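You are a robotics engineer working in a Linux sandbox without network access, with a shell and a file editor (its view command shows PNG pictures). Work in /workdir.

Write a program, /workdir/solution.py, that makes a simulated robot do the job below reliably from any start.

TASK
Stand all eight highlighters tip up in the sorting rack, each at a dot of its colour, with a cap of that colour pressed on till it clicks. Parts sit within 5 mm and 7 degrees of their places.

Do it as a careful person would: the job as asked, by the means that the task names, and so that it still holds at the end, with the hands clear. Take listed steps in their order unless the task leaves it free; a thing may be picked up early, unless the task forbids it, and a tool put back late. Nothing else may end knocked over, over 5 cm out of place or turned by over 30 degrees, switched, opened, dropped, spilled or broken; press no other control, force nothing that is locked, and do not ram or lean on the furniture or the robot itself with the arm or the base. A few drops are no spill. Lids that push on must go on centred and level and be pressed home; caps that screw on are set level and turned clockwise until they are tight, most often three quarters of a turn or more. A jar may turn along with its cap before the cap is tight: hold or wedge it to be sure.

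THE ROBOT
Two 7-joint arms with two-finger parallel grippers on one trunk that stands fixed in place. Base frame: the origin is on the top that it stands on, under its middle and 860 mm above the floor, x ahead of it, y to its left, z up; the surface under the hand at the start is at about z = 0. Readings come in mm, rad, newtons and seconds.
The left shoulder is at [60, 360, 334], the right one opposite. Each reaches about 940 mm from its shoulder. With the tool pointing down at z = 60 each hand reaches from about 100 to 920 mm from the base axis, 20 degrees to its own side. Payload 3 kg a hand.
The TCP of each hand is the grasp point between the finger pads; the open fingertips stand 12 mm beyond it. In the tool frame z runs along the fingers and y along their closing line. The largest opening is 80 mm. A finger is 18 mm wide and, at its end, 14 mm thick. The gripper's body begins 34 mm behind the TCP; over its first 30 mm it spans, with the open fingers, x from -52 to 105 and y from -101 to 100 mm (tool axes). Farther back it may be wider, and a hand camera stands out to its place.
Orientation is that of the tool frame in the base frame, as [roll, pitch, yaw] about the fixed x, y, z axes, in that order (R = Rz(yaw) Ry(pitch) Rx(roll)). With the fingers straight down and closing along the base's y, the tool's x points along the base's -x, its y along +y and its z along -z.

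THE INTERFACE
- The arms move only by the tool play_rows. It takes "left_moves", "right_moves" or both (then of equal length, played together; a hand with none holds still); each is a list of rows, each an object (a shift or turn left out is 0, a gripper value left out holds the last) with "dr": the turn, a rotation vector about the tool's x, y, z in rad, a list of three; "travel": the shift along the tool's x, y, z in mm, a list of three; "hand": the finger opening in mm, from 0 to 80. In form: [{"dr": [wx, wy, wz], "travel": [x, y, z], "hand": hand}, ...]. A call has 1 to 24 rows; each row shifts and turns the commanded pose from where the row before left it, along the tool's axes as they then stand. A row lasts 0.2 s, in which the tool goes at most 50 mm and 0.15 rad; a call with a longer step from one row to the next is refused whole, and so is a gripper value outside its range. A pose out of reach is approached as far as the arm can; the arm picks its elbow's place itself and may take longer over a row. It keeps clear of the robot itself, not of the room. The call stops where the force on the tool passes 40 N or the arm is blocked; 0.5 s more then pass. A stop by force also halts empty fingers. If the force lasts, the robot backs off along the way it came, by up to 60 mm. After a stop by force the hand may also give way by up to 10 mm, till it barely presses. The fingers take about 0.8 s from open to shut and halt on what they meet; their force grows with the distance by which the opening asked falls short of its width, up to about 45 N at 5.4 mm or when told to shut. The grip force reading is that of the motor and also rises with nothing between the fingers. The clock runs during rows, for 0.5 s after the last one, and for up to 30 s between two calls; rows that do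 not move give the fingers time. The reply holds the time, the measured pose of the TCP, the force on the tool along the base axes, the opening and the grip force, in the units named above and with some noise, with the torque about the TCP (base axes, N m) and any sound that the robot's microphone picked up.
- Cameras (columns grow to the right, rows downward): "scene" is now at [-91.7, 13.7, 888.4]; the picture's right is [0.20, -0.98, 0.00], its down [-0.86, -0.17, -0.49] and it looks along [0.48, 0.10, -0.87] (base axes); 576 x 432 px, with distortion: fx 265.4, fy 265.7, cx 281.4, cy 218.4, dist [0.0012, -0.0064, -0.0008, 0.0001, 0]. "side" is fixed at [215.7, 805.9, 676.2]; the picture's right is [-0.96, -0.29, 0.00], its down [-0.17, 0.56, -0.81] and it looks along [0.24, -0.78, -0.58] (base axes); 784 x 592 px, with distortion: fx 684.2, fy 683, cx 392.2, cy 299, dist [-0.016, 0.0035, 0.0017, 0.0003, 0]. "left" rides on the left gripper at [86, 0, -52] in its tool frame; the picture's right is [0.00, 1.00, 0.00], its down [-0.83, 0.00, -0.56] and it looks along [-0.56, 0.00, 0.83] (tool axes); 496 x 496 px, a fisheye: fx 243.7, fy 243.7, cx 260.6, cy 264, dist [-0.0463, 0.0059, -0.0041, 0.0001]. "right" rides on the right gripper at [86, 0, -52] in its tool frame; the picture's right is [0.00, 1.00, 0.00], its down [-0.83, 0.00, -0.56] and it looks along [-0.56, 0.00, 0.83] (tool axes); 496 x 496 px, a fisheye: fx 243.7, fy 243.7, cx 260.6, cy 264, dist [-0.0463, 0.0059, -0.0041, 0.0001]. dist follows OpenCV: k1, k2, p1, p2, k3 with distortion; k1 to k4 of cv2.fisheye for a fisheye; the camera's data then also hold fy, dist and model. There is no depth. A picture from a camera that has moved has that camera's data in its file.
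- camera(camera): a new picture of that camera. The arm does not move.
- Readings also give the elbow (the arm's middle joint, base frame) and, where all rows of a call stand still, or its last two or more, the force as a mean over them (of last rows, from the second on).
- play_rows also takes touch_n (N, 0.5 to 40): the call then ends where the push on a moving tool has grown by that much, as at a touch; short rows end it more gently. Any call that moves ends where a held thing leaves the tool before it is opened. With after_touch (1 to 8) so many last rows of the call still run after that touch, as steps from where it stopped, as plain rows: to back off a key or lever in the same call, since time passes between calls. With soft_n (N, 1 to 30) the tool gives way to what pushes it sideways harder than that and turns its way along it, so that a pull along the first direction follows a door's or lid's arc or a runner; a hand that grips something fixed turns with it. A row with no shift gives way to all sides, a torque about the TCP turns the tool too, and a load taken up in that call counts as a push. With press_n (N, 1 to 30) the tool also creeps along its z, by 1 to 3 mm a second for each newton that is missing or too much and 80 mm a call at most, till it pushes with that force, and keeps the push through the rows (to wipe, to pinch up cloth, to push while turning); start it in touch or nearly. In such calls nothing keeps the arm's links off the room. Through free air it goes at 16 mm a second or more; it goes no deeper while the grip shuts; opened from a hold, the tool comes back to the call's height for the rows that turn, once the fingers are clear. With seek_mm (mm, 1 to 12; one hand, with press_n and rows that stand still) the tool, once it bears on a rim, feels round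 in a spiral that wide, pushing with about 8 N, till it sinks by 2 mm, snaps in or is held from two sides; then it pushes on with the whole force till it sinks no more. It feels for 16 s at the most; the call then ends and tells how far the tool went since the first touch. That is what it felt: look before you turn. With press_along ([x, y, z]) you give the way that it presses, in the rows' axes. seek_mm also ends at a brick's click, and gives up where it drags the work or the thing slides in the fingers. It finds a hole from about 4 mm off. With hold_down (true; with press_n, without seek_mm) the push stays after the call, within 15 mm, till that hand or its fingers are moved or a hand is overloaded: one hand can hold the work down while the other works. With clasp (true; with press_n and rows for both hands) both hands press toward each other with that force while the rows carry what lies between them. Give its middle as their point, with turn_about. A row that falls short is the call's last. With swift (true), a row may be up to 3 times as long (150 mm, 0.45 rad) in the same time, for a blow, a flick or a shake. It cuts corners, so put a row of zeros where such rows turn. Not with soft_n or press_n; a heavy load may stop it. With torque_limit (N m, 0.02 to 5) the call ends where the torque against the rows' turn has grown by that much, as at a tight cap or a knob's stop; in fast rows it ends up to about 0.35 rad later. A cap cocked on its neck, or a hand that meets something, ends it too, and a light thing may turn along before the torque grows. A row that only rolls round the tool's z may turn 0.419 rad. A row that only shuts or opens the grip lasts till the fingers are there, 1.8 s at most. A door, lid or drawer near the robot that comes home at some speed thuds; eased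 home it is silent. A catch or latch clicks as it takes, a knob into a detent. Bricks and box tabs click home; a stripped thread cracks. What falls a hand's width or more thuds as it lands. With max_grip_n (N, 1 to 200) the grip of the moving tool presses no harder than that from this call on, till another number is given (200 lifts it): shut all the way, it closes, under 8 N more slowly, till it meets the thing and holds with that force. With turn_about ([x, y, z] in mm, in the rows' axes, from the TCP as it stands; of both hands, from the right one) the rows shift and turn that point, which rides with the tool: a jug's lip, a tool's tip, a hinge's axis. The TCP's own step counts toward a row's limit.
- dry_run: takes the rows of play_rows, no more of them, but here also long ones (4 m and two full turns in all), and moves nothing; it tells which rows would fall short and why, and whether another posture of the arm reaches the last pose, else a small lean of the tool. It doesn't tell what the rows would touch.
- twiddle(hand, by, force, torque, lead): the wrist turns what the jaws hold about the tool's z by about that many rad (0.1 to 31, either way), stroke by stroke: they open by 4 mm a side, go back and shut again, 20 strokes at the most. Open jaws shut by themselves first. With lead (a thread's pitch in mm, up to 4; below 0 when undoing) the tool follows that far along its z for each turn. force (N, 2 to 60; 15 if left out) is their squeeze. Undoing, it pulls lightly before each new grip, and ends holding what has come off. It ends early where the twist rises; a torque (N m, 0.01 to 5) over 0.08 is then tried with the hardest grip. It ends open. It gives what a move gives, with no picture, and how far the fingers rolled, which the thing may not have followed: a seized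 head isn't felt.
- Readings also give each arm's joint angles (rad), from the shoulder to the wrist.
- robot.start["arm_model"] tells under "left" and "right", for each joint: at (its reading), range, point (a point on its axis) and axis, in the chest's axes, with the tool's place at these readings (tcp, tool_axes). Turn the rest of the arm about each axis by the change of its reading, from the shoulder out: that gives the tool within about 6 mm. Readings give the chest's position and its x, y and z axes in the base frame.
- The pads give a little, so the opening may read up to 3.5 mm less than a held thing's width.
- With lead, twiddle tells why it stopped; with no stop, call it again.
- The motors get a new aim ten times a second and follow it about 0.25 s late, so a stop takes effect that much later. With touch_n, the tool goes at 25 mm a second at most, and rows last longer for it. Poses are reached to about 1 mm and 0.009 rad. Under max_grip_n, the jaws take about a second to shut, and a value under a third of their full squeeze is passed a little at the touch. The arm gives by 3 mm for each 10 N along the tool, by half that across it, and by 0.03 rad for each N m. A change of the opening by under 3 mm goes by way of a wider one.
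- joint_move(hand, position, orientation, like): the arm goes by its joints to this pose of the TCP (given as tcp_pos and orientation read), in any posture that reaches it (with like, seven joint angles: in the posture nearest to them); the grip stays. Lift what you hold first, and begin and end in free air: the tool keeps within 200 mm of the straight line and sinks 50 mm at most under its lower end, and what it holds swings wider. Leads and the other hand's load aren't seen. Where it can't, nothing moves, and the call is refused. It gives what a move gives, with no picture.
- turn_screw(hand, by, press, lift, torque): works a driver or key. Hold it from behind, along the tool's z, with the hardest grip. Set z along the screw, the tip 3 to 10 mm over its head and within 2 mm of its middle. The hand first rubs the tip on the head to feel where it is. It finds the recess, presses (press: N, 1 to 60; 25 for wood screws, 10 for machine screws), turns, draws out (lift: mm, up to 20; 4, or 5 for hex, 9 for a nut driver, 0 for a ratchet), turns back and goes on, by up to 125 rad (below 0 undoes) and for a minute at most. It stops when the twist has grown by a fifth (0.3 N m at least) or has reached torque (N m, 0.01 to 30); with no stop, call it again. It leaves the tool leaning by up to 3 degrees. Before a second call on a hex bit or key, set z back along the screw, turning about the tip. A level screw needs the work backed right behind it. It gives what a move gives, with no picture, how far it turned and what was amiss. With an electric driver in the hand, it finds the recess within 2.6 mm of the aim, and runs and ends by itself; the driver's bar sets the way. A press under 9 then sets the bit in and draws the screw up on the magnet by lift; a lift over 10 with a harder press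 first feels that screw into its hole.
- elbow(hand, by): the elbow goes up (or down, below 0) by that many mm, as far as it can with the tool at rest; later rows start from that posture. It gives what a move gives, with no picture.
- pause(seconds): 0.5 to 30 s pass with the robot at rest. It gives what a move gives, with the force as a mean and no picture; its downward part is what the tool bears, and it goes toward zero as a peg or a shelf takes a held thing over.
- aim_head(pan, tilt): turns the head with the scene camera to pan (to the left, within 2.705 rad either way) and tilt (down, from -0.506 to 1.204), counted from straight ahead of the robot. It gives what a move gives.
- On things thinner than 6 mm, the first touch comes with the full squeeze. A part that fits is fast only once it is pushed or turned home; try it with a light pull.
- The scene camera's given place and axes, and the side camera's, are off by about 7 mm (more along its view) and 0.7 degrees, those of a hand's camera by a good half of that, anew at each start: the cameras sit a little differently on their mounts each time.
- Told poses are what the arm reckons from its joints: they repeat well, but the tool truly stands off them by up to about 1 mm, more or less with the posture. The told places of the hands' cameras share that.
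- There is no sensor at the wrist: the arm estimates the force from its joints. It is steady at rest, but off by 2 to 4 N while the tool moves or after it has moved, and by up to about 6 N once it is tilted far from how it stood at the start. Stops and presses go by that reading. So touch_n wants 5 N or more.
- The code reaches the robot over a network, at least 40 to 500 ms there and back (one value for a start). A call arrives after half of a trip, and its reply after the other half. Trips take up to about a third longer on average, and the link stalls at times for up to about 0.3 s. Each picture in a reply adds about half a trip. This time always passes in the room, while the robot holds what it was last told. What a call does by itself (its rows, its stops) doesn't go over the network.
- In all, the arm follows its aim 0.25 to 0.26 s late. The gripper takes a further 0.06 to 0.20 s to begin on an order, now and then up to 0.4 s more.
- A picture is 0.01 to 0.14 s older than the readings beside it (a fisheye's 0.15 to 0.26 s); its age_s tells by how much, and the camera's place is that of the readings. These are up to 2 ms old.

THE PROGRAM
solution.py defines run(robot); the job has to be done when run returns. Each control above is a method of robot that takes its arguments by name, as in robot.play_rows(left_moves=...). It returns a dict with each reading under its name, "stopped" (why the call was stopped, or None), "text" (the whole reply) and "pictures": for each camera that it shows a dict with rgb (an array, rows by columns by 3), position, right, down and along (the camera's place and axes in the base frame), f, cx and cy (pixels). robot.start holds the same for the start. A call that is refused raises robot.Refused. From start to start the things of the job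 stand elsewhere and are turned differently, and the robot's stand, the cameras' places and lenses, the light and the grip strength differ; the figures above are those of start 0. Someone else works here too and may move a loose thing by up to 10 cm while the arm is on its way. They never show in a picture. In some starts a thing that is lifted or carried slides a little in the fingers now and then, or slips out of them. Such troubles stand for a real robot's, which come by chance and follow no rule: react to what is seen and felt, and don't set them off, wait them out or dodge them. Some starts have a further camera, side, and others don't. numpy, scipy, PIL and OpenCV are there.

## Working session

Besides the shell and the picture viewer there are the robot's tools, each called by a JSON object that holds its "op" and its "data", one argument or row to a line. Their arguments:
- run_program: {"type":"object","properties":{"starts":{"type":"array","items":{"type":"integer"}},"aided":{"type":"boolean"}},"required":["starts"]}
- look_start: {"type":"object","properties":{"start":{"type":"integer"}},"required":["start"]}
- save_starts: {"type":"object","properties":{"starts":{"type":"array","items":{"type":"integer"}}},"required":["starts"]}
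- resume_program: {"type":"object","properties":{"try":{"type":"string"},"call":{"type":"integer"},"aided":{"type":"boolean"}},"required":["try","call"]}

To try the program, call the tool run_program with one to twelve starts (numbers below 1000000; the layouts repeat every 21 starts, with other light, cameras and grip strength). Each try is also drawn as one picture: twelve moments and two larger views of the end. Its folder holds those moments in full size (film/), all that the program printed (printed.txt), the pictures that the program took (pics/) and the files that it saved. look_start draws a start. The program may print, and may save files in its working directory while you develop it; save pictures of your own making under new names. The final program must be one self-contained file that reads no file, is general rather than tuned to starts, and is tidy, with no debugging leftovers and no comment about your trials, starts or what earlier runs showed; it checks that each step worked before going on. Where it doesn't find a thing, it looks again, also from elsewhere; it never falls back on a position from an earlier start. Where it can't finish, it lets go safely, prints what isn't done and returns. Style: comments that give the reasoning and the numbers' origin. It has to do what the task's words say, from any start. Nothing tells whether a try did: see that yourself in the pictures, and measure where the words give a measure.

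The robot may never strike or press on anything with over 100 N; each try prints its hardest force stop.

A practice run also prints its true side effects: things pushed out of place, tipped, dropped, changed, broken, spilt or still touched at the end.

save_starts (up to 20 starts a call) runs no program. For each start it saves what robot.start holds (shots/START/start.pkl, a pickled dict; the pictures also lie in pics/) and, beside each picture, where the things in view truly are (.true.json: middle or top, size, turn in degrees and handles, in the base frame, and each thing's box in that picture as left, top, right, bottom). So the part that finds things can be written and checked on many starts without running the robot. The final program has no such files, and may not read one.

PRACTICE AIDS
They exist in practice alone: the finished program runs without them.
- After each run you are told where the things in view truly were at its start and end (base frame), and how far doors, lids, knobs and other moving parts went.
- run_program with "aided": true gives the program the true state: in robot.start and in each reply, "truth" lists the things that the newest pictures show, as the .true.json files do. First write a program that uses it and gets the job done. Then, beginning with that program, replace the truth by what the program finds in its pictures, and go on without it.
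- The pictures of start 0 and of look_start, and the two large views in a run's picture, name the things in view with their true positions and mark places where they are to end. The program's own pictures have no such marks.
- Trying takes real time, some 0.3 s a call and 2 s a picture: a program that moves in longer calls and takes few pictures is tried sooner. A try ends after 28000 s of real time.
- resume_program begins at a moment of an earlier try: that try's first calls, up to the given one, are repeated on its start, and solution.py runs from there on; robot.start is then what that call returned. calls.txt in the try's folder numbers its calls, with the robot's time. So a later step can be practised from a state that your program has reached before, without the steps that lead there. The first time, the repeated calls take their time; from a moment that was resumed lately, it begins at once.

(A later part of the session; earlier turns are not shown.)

{"op": "run_program", "data": {
  "starts": [609003,630004,651005,672007,693008,714009,735012,756016]
}}

```text
start 609003: the program ran to its end; ended at 651 s after 388 calls; force stops 0; side effects: none; picture: runs/029_start609003/film.png
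truly, at the start (base frame, mm): highlighter middle [483.0, 46.0, 7.0], turned -159.0 degrees; highlighter middle [312.0, 145.0, 7.0], turned 1.0 degrees; highlighter middle [321.0, 47.0, 7.0], turned 176.0 degrees; highlighter middle [382.0, 269.0, 7.0], turned -178.0 degrees; highlighter middle [530.0, 259.0, 7.0], turned 92.0 degrees; highlighter middle [231.0, 170.0, 7.0], turned 0.0 degrees; highlighter middle [310.0, -31.0, 7.0], turned -90.0 degrees; highlighter middle [483.0, 172.0, 7.0], turned 177.0 degrees; highlighter cap middle [407.0, 102.0, 8.0], turned -156.0 degrees; highlighter cap middle [213.0, -26.0, 8.0], turned 4.0 degrees; highlighter cap middle [307.0, 308.0, 8.0], turned -91.0 degrees; highlighter cap middle [345.0, 178.0, 8.0], turned 5.0 degrees; highlighter cap middle [421.0, 236.0, 8.0], turned -175.0 degrees; highlighter cap middle [490.0, 280.0, 8.0], turned -177.0 degrees; highlighter cap middle [270.0, 240.0, 8.0], turned 3.0 degrees; highlighter cap middle [450.0, 303.0, 8.0], turned -180.0 degrees
truly, at the end (base frame, mm): highlighter middle [480.0, -269.0, 72.0], turned -90.0 degrees; highlighter middle [480.0, -133.0, 72.0], turned -1.0 degrees; highlighter middle [481.0, -31.0, 72.0], turned -52.0 degrees; highlighter middle [480.0, -99.0, 72.0], turned -14.0 degrees; highlighter middle [480.0, -235.0, 72.0], turned -91.0 degrees; highlighter middle [481.0, -168.0, 72.0], turned -1.0 degrees; highlighter middle [480.0, -65.0, 72.0], turned -6.0 degrees; highlighter middle [479.0, -201.0, 72.0], turned -6.0 degrees; highlighter cap middle [478.0, -269.0, 128.0], turned -90.0 degrees; highlighter cap middle [478.0, -235.0, 128.0], turned -92.0 degrees; highlighter cap middle [479.0, -32.0, 128.0], turned -72.0 degrees;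 highlighter cap middle [478.0, -99.0, 128.0], turned -71.0 degrees; highlighter cap middle [478.0, -133.0, 128.0], turned -71.0 degrees; highlighter cap middle [478.0, -168.0, 128.0], turned -92.0 degrees; highlighter cap middle [478.0, -65.0, 128.0], turned -72.0 degrees; highlighter cap middle [477.0, -201.0, 128.0], turned -91.0 degrees
All eight highlighters stand capped in the rack.

start 630004: the program ran to its end; ended at 716 s after 391 calls; force stops 0; side effects: none; picture: runs/029_start630004/film.png
truly, at the start (base frame, mm): highlighter middle [480.0, 10.0, 7.0], turned 180.0 degrees; highlighter middle [301.0, 62.0, 7.0], turned -4.0 degrees; highlighter middle [210.0, -2.0, 7.0], turned 160.0 degrees; highlighter middle [381.0, 156.0, 7.0], turned -175.0 degrees; highlighter middle [540.0, 190.0, 7.0], turned 90.0 degrees; highlighter middle [211.0, 150.0, 7.0], turned -6.0 degrees; highlighter middle [336.0, -145.0, 7.0], turned -81.0 degrees; highlighter middle [468.0, 123.0, 7.0], turned 175.0 degrees; highlighter cap middle [430.0, 90.0, 8.0], turned -177.0 degrees; highlighter cap middle [190.0, -102.0, 8.0], turned -1.0 degrees; highlighter cap middle [271.0, 253.0, 8.0], turned -107.0 degrees; highlighter cap middle [351.0, 62.0, 8.0], turned 8.0 degrees; highlighter cap middle [430.0, 170.0, 8.0], turned -177.0 degrees; highlighter cap middle [480.0, 232.0, 8.0], turned 177.0 degrees; highlighter cap middle [257.0, 117.0, 8.0], turned 12.0 degrees; highlighter cap middle [440.0, 256.0, 8.0], turned 178.0 degrees
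truly, at the end (base frame, mm): highlighter middle [480.0, -319.0, 72.0], turned -89.0 degrees; highlighter middle [480.0, -285.0, 72.0], turned -10.0 degrees; highlighter middle [481.0, -81.0, 72.0], turned -90.0 degrees; highlighter middle [481.0, -150.0, 72.0], turned -6.0 degrees; highlighter middle [481.0, -183.0, 72.0], turned -92.0 degrees; highlighter middle [480.0, -218.0, 72.0], turned -11.0 degrees; highlighter middle [481.0, -115.0, 72.0], turned -10.0 degrees; highlighter middle [481.0, -251.0, 72.0], turned -16.0 degrees; highlighter cap middle [478.0, -115.0, 128.0], turned -92.0 degrees; highlighter cap middle [477.0, -285.0, 128.0], turned -93.0 degrees; highlighter cap middle [478.0, -81.0, 128.0], turned -71.0 degrees; highlighter cap middle [477.0, -218.0, 128.0], turned -91.0 degrees; highlighter cap middle [478.0, -183.0, 128.0], turned -91.0 degrees; highlighter cap middle [478.0, -149.0, 128.0], turned -92.0 degrees; highlighter cap middle [478.0, -319.0, 128.0], turned -91.0 degrees; highlighter cap middle [478.0, -251.0, 128.0], turned -91.0 degrees
All eight highlighters stand capped in the rack.

start 651005: the program ran to its end; ended at 726 s after 399 calls; force stops 0; side effects: none; picture: runs/029_start651005/film.png
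truly, at the start (base frame, mm): highlighter middle [482.0, 107.0, 7.0], turned -174.0 degrees; highlighter middle [311.0, 200.0, 7.0], turned 0.0 degrees; highlighter middle [207.0, 102.0, 7.0], turned 162.0 degrees; highlighter middle [353.0, 173.0, 7.0], turned 174.0 degrees; highlighter middle [534.0, 294.0, 7.0], turned 89.0 degrees; highlighter middle [231.0, 220.0, 7.0], turned 0.0 degrees; highlighter middle [309.0, 30.0, 7.0], turned -90.0 degrees; highlighter middle [467.0, 219.0, 7.0], turned 176.0 degrees; highlighter cap middle [424.0, 181.0, 8.0], turned -171.0 degrees; highlighter cap middle [210.0, 30.0, 8.0], turned 3.0 degrees; highlighter cap middle [258.0, 358.0, 8.0], turned -105.0 degrees; highlighter cap middle [306.0, 87.0, 8.0], turned -3.0 degrees; highlighter cap middle [424.0, 276.0, 8.0], turned -178.0 degrees; highlighter cap middle [490.0, 330.0, 8.0], turned -177.0 degrees; highlighter cap middle [268.0, 301.0, 8.0], turned 3.0 degrees; highlighter cap middle [436.0, 351.0, 8.0], turned 179.0 degrees
truly, at the end (base frame, mm): highlighter middle [480.0, -219.0, 72.0], turned -91.0 degrees; highlighter middle [481.0, -83.0, 72.0], turned 10.0 degrees; highlighter middle [480.0, 19.0, 72.0], turned -51.0 degrees; highlighter middle [481.0, -49.0, 72.0], turned 9.0 degrees; highlighter middle [480.0, -185.0, 72.0], turned -83.0 degrees; highlighter middle [481.0, -117.0, 72.0], turned -12.0 degrees; highlighter middle [481.0, -14.0, 72.0], turned 36.0 degrees; highlighter middle [481.0, -151.0, 72.0], turned -5.0 degrees; highlighter cap middle [478.0, -218.0, 128.0], turned -92.0 degrees; highlighter cap middle [479.0, -83.0, 128.0], turned -71.0 degrees; highlighter cap middle [479.0, 18.0, 128.0], turned -52.0 degrees; highlighter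 cap middle [479.0, -118.0, 128.0], turned -72.0 degrees; highlighter cap middle [478.0, -185.0, 128.0], turned -91.0 degrees; highlighter cap middle [479.0, -49.0, 128.0], turned -91.0 degrees; highlighter cap middle [479.0, -16.0, 128.0], turned -53.0 degrees; highlighter cap middle [479.0, -151.0, 128.0], turned -90.0 degrees
All eight highlighters stand capped in the rack.

start 672007: the program ran to its end; ended at 714 s after 406 calls; force stops 0; side effects: none; picture: runs/029_start672007/film.png
truly, at the start (base frame, mm): highlighter middle [460.0, 19.0, 7.0], turned -179.0 degrees; highlighter middle [308.0, 139.0, 7.0], turned 1.0 degrees; highlighter middle [276.0, 48.0, 7.0], turned 177.0 degrees; highlighter middle [378.0, 228.0, 7.0], turned -175.0 degrees; highlighter middle [543.0, 247.0, 7.0], turned 92.0 degrees; highlighter middle [218.0, 187.0, 7.0], turned 2.0 degrees; highlighter middle [258.0, -96.0, 7.0], turned -98.0 degrees; highlighter middle [469.0, 170.0, 7.0], turned -180.0 degrees; highlighter cap middle [408.0, 98.0, 8.0], turned -176.0 degrees; highlighter cap middle [211.0, -33.0, 8.0], turned 4.0 degrees; highlighter cap middle [261.0, 310.0, 8.0], turned -90.0 degrees; highlighter cap middle [347.0, 135.0, 8.0], turned 8.0 degrees; highlighter cap middle [433.0, 224.0, 8.0], turned -175.0 degrees; highlighter cap middle [472.0, 308.0, 8.0], turned -175.0 degrees; highlighter cap middle [257.0, 178.0, 8.0], turned -5.0 degrees; highlighter cap middle [430.0, 300.0, 8.0], turned -177.0 degrees
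truly, at the end (base frame, mm): highlighter middle [481.0, -269.0, 72.0], turned -90.0 degrees; highlighter middle [480.0, -235.0, 72.0], turned -5.0 degrees; highlighter middle [481.0, -31.0, 72.0], turned -49.0 degrees; highlighter middle [480.0, -100.0, 72.0], turned -7.0 degrees; highlighter middle [481.0, -133.0, 72.0], turned -89.0 degrees; highlighter middle [481.0, -167.0, 72.0], turned -8.0 degrees; highlighter middle [481.0, -65.0, 72.0], turned -9.0 degrees; highlighter middle [481.0, -201.0, 72.0], turned -5.0 degrees; highlighter cap middle [478.0, -269.0, 128.0], turned -91.0 degrees; highlighter cap middle [478.0, -235.0, 128.0], turned -92.0 degrees; highlighter cap middle [479.0, -32.0, 128.0], turned -51.0 degrees; highlighter cap middle [478.0, -167.0, 128.0], turned -71.0 degrees; highlighter cap middle [479.0, -133.0, 128.0], turned -93.0 degrees; highlighter cap middle [478.0, -99.0, 128.0], turned -98.0 degrees; highlighter cap middle [478.0, -66.0, 128.0], turned -74.0 degrees; highlighter cap middle [479.0, -200.0, 128.0], turned -93.0 degrees
All eight highlighters stand capped in the rack.

start 693008: the program ran to its end; ended at 784 s after 397 calls; force stops 0; side effects: none; picture: runs/029_start693008/film.png
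truly, at the start (base frame, mm): highlighter middle [471.0, 84.0, 7.0], turned -178.0 degrees; highlighter middle [307.0, 214.0, 7.0], turned 0.0 degrees; highlighter middle [320.0, 89.0, 7.0], turned 171.0 degrees; highlighter middle [384.0, 240.0, 7.0], turned 179.0 degrees; highlighter middle [537.0, 280.0, 7.0], turned 90.0 degrees; highlighter middle [226.0, 197.0, 7.0], turned 6.0 degrees; highlighter middle [295.0, -36.0, 7.0], turned -93.0 degrees; highlighter middle [469.0, 220.0, 7.0], turned 180.0 degrees; highlighter cap middle [419.0, 163.0, 8.0], turned -175.0 degrees; highlighter cap middle [207.0, 44.0, 8.0], turned 3.0 degrees; highlighter cap middle [330.0, 350.0, 8.0], turned -96.0 degrees; highlighter cap middle [344.0, 150.0, 8.0], turned 2.0 degrees; highlighter cap middle [427.0, 261.0, 8.0], turned -177.0 degrees; highlighter cap middle [472.0, 333.0, 8.0], turned -171.0 degrees; highlighter cap middle [270.0, 237.0, 8.0], turned 0.0 degrees; highlighter cap middle [430.0, 350.0, 8.0], turned -177.0 degrees
truly, at the end (base frame, mm): highlighter middle [480.0, -219.0, 72.0], turned -90.0 degrees; highlighter middle [480.0, -84.0, 72.0], turned 16.0 degrees; highlighter middle [481.0, 20.0, 72.0], turned -51.0 degrees; highlighter middle [480.0, -50.0, 72.0], turned 9.0 degrees; highlighter middle [481.0, -185.0, 72.0], turned -91.0 degrees; highlighter middle [481.0, -117.0, 72.0], turned -1.0 degrees; highlighter middle [481.0, -15.0, 72.0], turned -4.0 degrees; highlighter middle [481.0, -151.0, 72.0], turned -4.0 degrees; highlighter cap middle [478.0, -219.0, 128.0], turned -92.0 degrees; highlighter cap middle [478.0, -185.0, 128.0], turned -92.0 degrees; highlighter cap middle [479.0, 18.0, 128.0], turned -50.0 degrees; highlighter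 cap middle [478.0, -118.0, 128.0], turned -71.0 degrees; highlighter cap middle [478.0, -84.0, 128.0], turned -90.0 degrees; highlighter cap middle [478.0, -49.0, 128.0], turned -99.0 degrees; highlighter cap middle [479.0, -16.0, 128.0], turned -52.0 degrees; highlighter cap middle [479.0, -151.0, 128.0], turned -93.0 degrees
All eight highlighters stand capped in the rack.

start 714009: the program ran to its end; ended at 790 s after 395 calls; force stops 0; side effects: none; picture: runs/029_start714009/film.png
truly, at the start (base frame, mm): highlighter middle [461.0, 37.0, 7.0], turned -179.0 degrees; highlighter middle [307.0, 154.0, 7.0], turned -3.0 degrees; highlighter middle [306.0, 38.0, 7.0], turned 176.0 degrees; highlighter middle [390.0, 224.0, 7.0], turned 176.0 degrees; highlighter middle [540.0, 240.0, 7.0], turned 90.0 degrees; highlighter middle [228.0, 192.0, 7.0], turned -4.0 degrees; highlighter middle [354.0, -27.0, 7.0], turned -96.0 degrees; highlighter middle [490.0, 162.0, 7.0], turned -174.0 degrees; highlighter cap middle [410.0, 116.0, 8.0], turned -176.0 degrees; highlighter cap middle [198.0, -11.0, 8.0], turned 0.0 degrees; highlighter cap middle [296.0, 299.0, 8.0], turned -91.0 degrees; highlighter cap middle [345.0, 137.0, 8.0], turned 0.0 degrees; highlighter cap middle [430.0, 220.0, 8.0], turned -177.0 degrees; highlighter cap middle [495.0, 282.0, 8.0], turned 179.0 degrees; highlighter cap middle [344.0, 247.0, 8.0], turned -3.0 degrees; highlighter cap middle [438.0, 288.0, 8.0], turned -171.0 degrees
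truly, at the end (base frame, mm): highlighter middle [481.0, -270.0, 72.0], turned -90.0 degrees; highlighter middle [481.0, -234.0, 72.0], turned -4.0 degrees; highlighter middle [480.0, -30.0, 72.0], turned -52.0 degrees; highlighter middle [480.0, -100.0, 72.0], turned -6.0 degrees; highlighter middle [480.0, -134.0, 72.0], turned -93.0 degrees; highlighter middle [481.0, -167.0, 72.0], turned -9.0 degrees; highlighter middle [481.0, -65.0, 72.0], turned -6.0 degrees; highlighter middle [480.0, -201.0, 72.0], turned -5.0 degrees; highlighter cap middle [478.0, -270.0, 128.0], turned -92.0 degrees; highlighter cap middle [478.0, -234.0, 128.0], turned -90.0 degrees; highlighter cap middle [479.0, -32.0, 128.0], turned -52.0 degrees; highlighter cap middle [478.0, -167.0, 128.0], turned -91.0 degrees; highlighter cap middle [478.0, -134.0, 128.0], turned -91.0 degrees; highlighter cap middle [478.0, -100.0, 128.0], turned -94.0 degrees; highlighter cap middle [479.0, -66.0, 128.0], turned -71.0 degrees; highlighter cap middle [478.0, -201.0, 128.0], turned -91.0 degrees
All eight highlighters stand capped in the rack.

start 735012: the program ran to its end; ended at 712 s after 416 calls; force stops 0; side effects: none; picture: runs/029_start735012/film.png
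truly, at the start (base frame, mm): highlighter middle [432.0, 5.0, 7.0], turned 175.0 degrees; highlighter middle [256.0, 135.0, 7.0], turned 2.0 degrees; highlighter middle [254.0, -6.0, 7.0], turned -172.0 degrees; highlighter middle [341.0, 223.0, 7.0], turned -177.0 degrees; highlighter middle [498.0, 175.0, 7.0], turned 89.0 degrees; highlighter middle [181.0, 120.0, 7.0], turned 0.0 degrees; highlighter middle [250.0, -127.0, 7.0], turned -91.0 degrees; highlighter middle [428.0, 118.0, 7.0], turned 176.0 degrees; highlighter cap middle [390.0, 89.0, 8.0], turned 178.0 degrees; highlighter cap middle [162.0, -39.0, 8.0], turned 5.0 degrees; highlighter cap middle [191.0, 248.0, 8.0], turned -79.0 degrees; highlighter cap middle [306.0, 131.0, 8.0], turned 6.0 degrees; highlighter cap middle [387.0, 157.0, 8.0], turned -178.0 degrees; highlighter cap middle [440.0, 230.0, 8.0], turned -177.0 degrees; highlighter cap middle [213.0, 145.0, 8.0], turned 2.0 degrees; highlighter cap middle [398.0, 250.0, 8.0], turned 179.0 degrees
truly, at the end (base frame, mm): highlighter middle [430.0, -319.0, 72.0], turned -90.0 degrees; highlighter middle [431.0, -183.0, 72.0], turned -4.0 degrees; highlighter middle [431.0, -81.0, 72.0], turned -90.0 degrees; highlighter middle [430.0, -150.0, 72.0], turned -6.0 degrees; highlighter middle [431.0, -285.0, 72.0], turned -90.0 degrees; highlighter middle [431.0, -217.0, 72.0], turned -4.0 degrees; highlighter middle [431.0, -115.0, 72.0], turned -10.0 degrees; highlighter middle [431.0, -251.0, 72.0], turned -3.0 degrees; highlighter cap middle [428.0, -319.0, 128.0], turned -93.0 degrees; highlighter cap middle [428.0, -285.0, 128.0], turned -92.0 degrees; highlighter cap middle [429.0, -82.0, 128.0], turned -72.0 degrees; highlighter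 cap middle [428.0, -217.0, 128.0], turned -93.0 degrees; highlighter cap middle [429.0, -183.0, 128.0], turned -91.0 degrees; highlighter cap middle [428.0, -150.0, 128.0], turned -92.0 degrees; highlighter cap middle [428.0, -116.0, 128.0], turned -73.0 degrees; highlighter cap middle [428.0, -251.0, 128.0], turned -90.0 degrees
All eight highlighters stand capped in the rack.

start 756016: the program ran to its end; ended at 805 s after 404 calls; force stops 0; side effects: none; picture: runs/029_start756016/film.png
truly, at the start (base frame, mm): highlighter middle [461.0, 19.0, 7.0], turned 178.0 degrees; highlighter middle [309.0, 138.0, 7.0], turned 0.0 degrees; highlighter middle [313.0, 46.0, 7.0], turned -176.0 degrees; highlighter middle [367.0, 258.0, 7.0], turned -156.0 degrees; highlighter middle [538.0, 236.0, 7.0], turned 90.0 degrees; highlighter middle [233.0, 173.0, 7.0], turned 2.0 degrees; highlighter middle [319.0, -32.0, 7.0], turned -89.0 degrees; highlighter middle [471.0, 176.0, 7.0], turned 174.0 degrees; highlighter cap middle [415.0, 101.0, 8.0], turned -179.0 degrees; highlighter cap middle [209.0, -32.0, 8.0], turned 3.0 degrees; highlighter cap middle [265.0, 304.0, 8.0], turned -83.0 degrees; highlighter cap middle [368.0, 160.0, 8.0], turned 27.0 degrees; highlighter cap middle [428.0, 217.0, 8.0], turned -177.0 degrees; highlighter cap middle [487.0, 293.0, 8.0], turned -175.0 degrees; highlighter cap middle [275.0, 238.0, 8.0], turned 4.0 degrees; highlighter cap middle [444.0, 309.0, 8.0], turned 177.0 degrees
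truly, at the end (base frame, mm): highlighter middle [481.0, -269.0, 72.0], turned -89.0 degrees; highlighter middle [481.0, -235.0, 72.0], turned 0.0 degrees; highlighter middle [481.0, -31.0, 72.0], turned -50.0 degrees; highlighter middle [480.0, -100.0, 72.0], turned -10.0 degrees; highlighter middle [479.0, -133.0, 72.0], turned -90.0 degrees; highlighter middle [481.0, -167.0, 72.0], turned 0.0 degrees; highlighter middle [481.0, -64.0, 72.0], turned -9.0 degrees; highlighter middle [480.0, -200.0, 72.0], turned -11.0 degrees; highlighter cap middle [478.0, -269.0, 128.0], turned -92.0 degrees; highlighter cap middle [478.0, -235.0, 128.0], turned -91.0 degrees; highlighter cap middle [478.0, -32.0, 128.0], turned -53.0 degrees; highlighter cap middle [478.0, -167.0, 128.0], turned -92.0 degrees; highlighter cap middle [477.0, -133.0, 128.0], turned -91.0 degrees; highlighter cap middle [478.0, -99.0, 128.0], turned -91.0 degrees; highlighter cap middle [478.0, -65.0, 128.0], turned -72.0 degrees; highlighter cap middle [478.0, -200.0, 128.0], turned -92.0 degrees
All eight highlighters stand capped in the rack.
```

```bash
cd /workdir && for d in runs/02[789]_*; do cmp -s solution.py $d/solution.py || echo "differs $d"; done; cat runs/02[789]_*/printed.txt | sort | uniq -c; grep -c "open(\|pickle\|truth" solution.py; python - <<'E'
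import glob,cv2,numpy as np
ims=[]
for d in sorted(glob.glob('runs/02[789]_*')):
    f=sorted(glob.glob(d+'/pics/*.png'),key=lambda f:int(f.split('/')[-1].split('_')[0]))[-1]
    im=cv2.resize(cv2.imread(f)[105:265,95:425],None,fx=1.5,fy=1.5,interpolation=cv2.INTER_CUBIC)
    im=np.clip(im*1.25,0,255).astype('u1');cv2.putText(im,d.split('start')[1],(3,16),0,.55,(255,255,255),1);ims.append(im)
cv2.imwrite('view/final.png',np.vstack([np.hstack(ims[i:i+3]) for i in range(0,21,3)]))
E
```

```text
     21 All eight highlighters stand capped in the rack.
0
```

View /workdir/view/final.png

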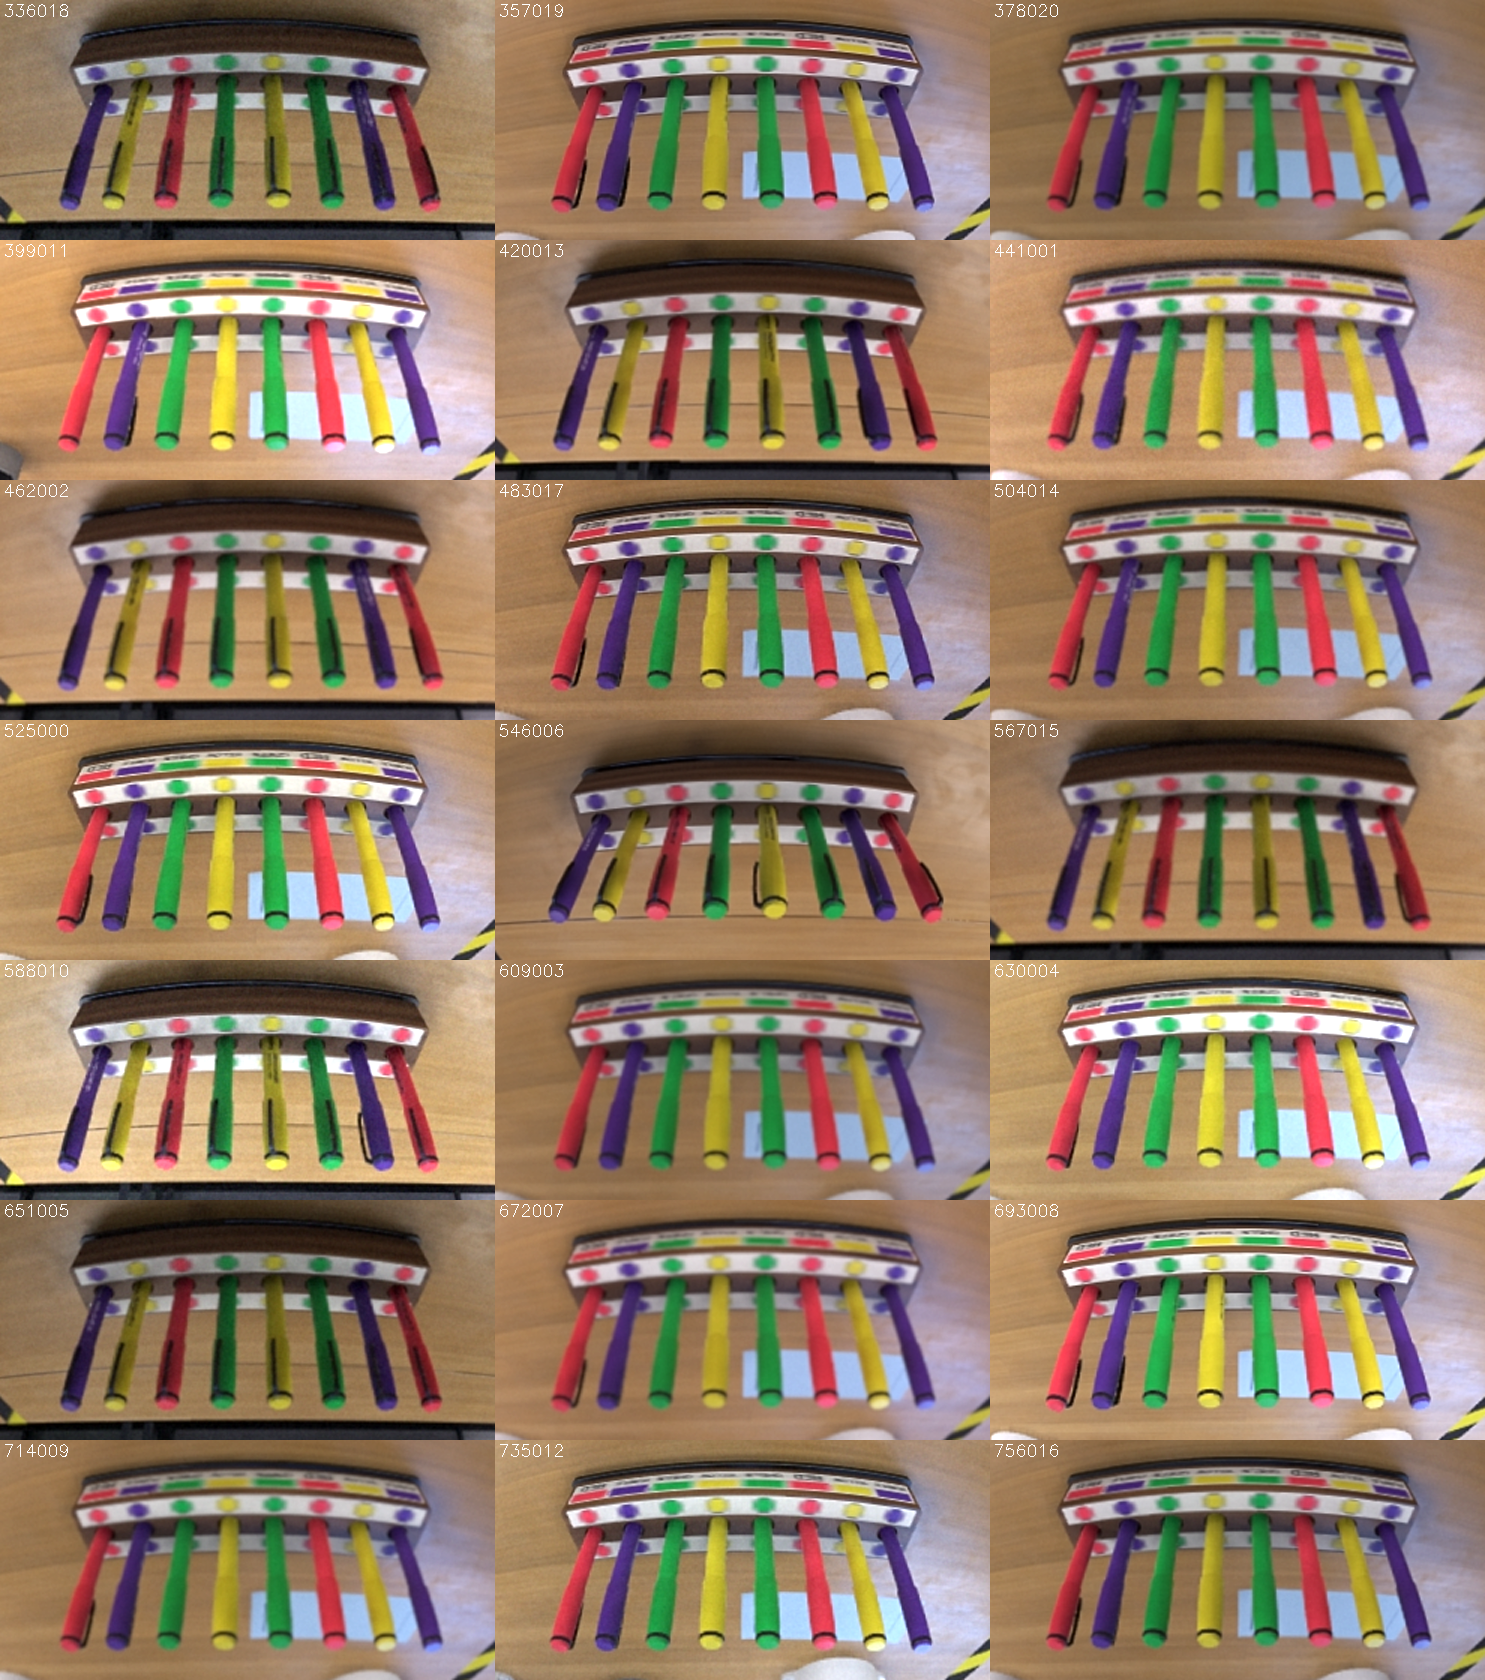

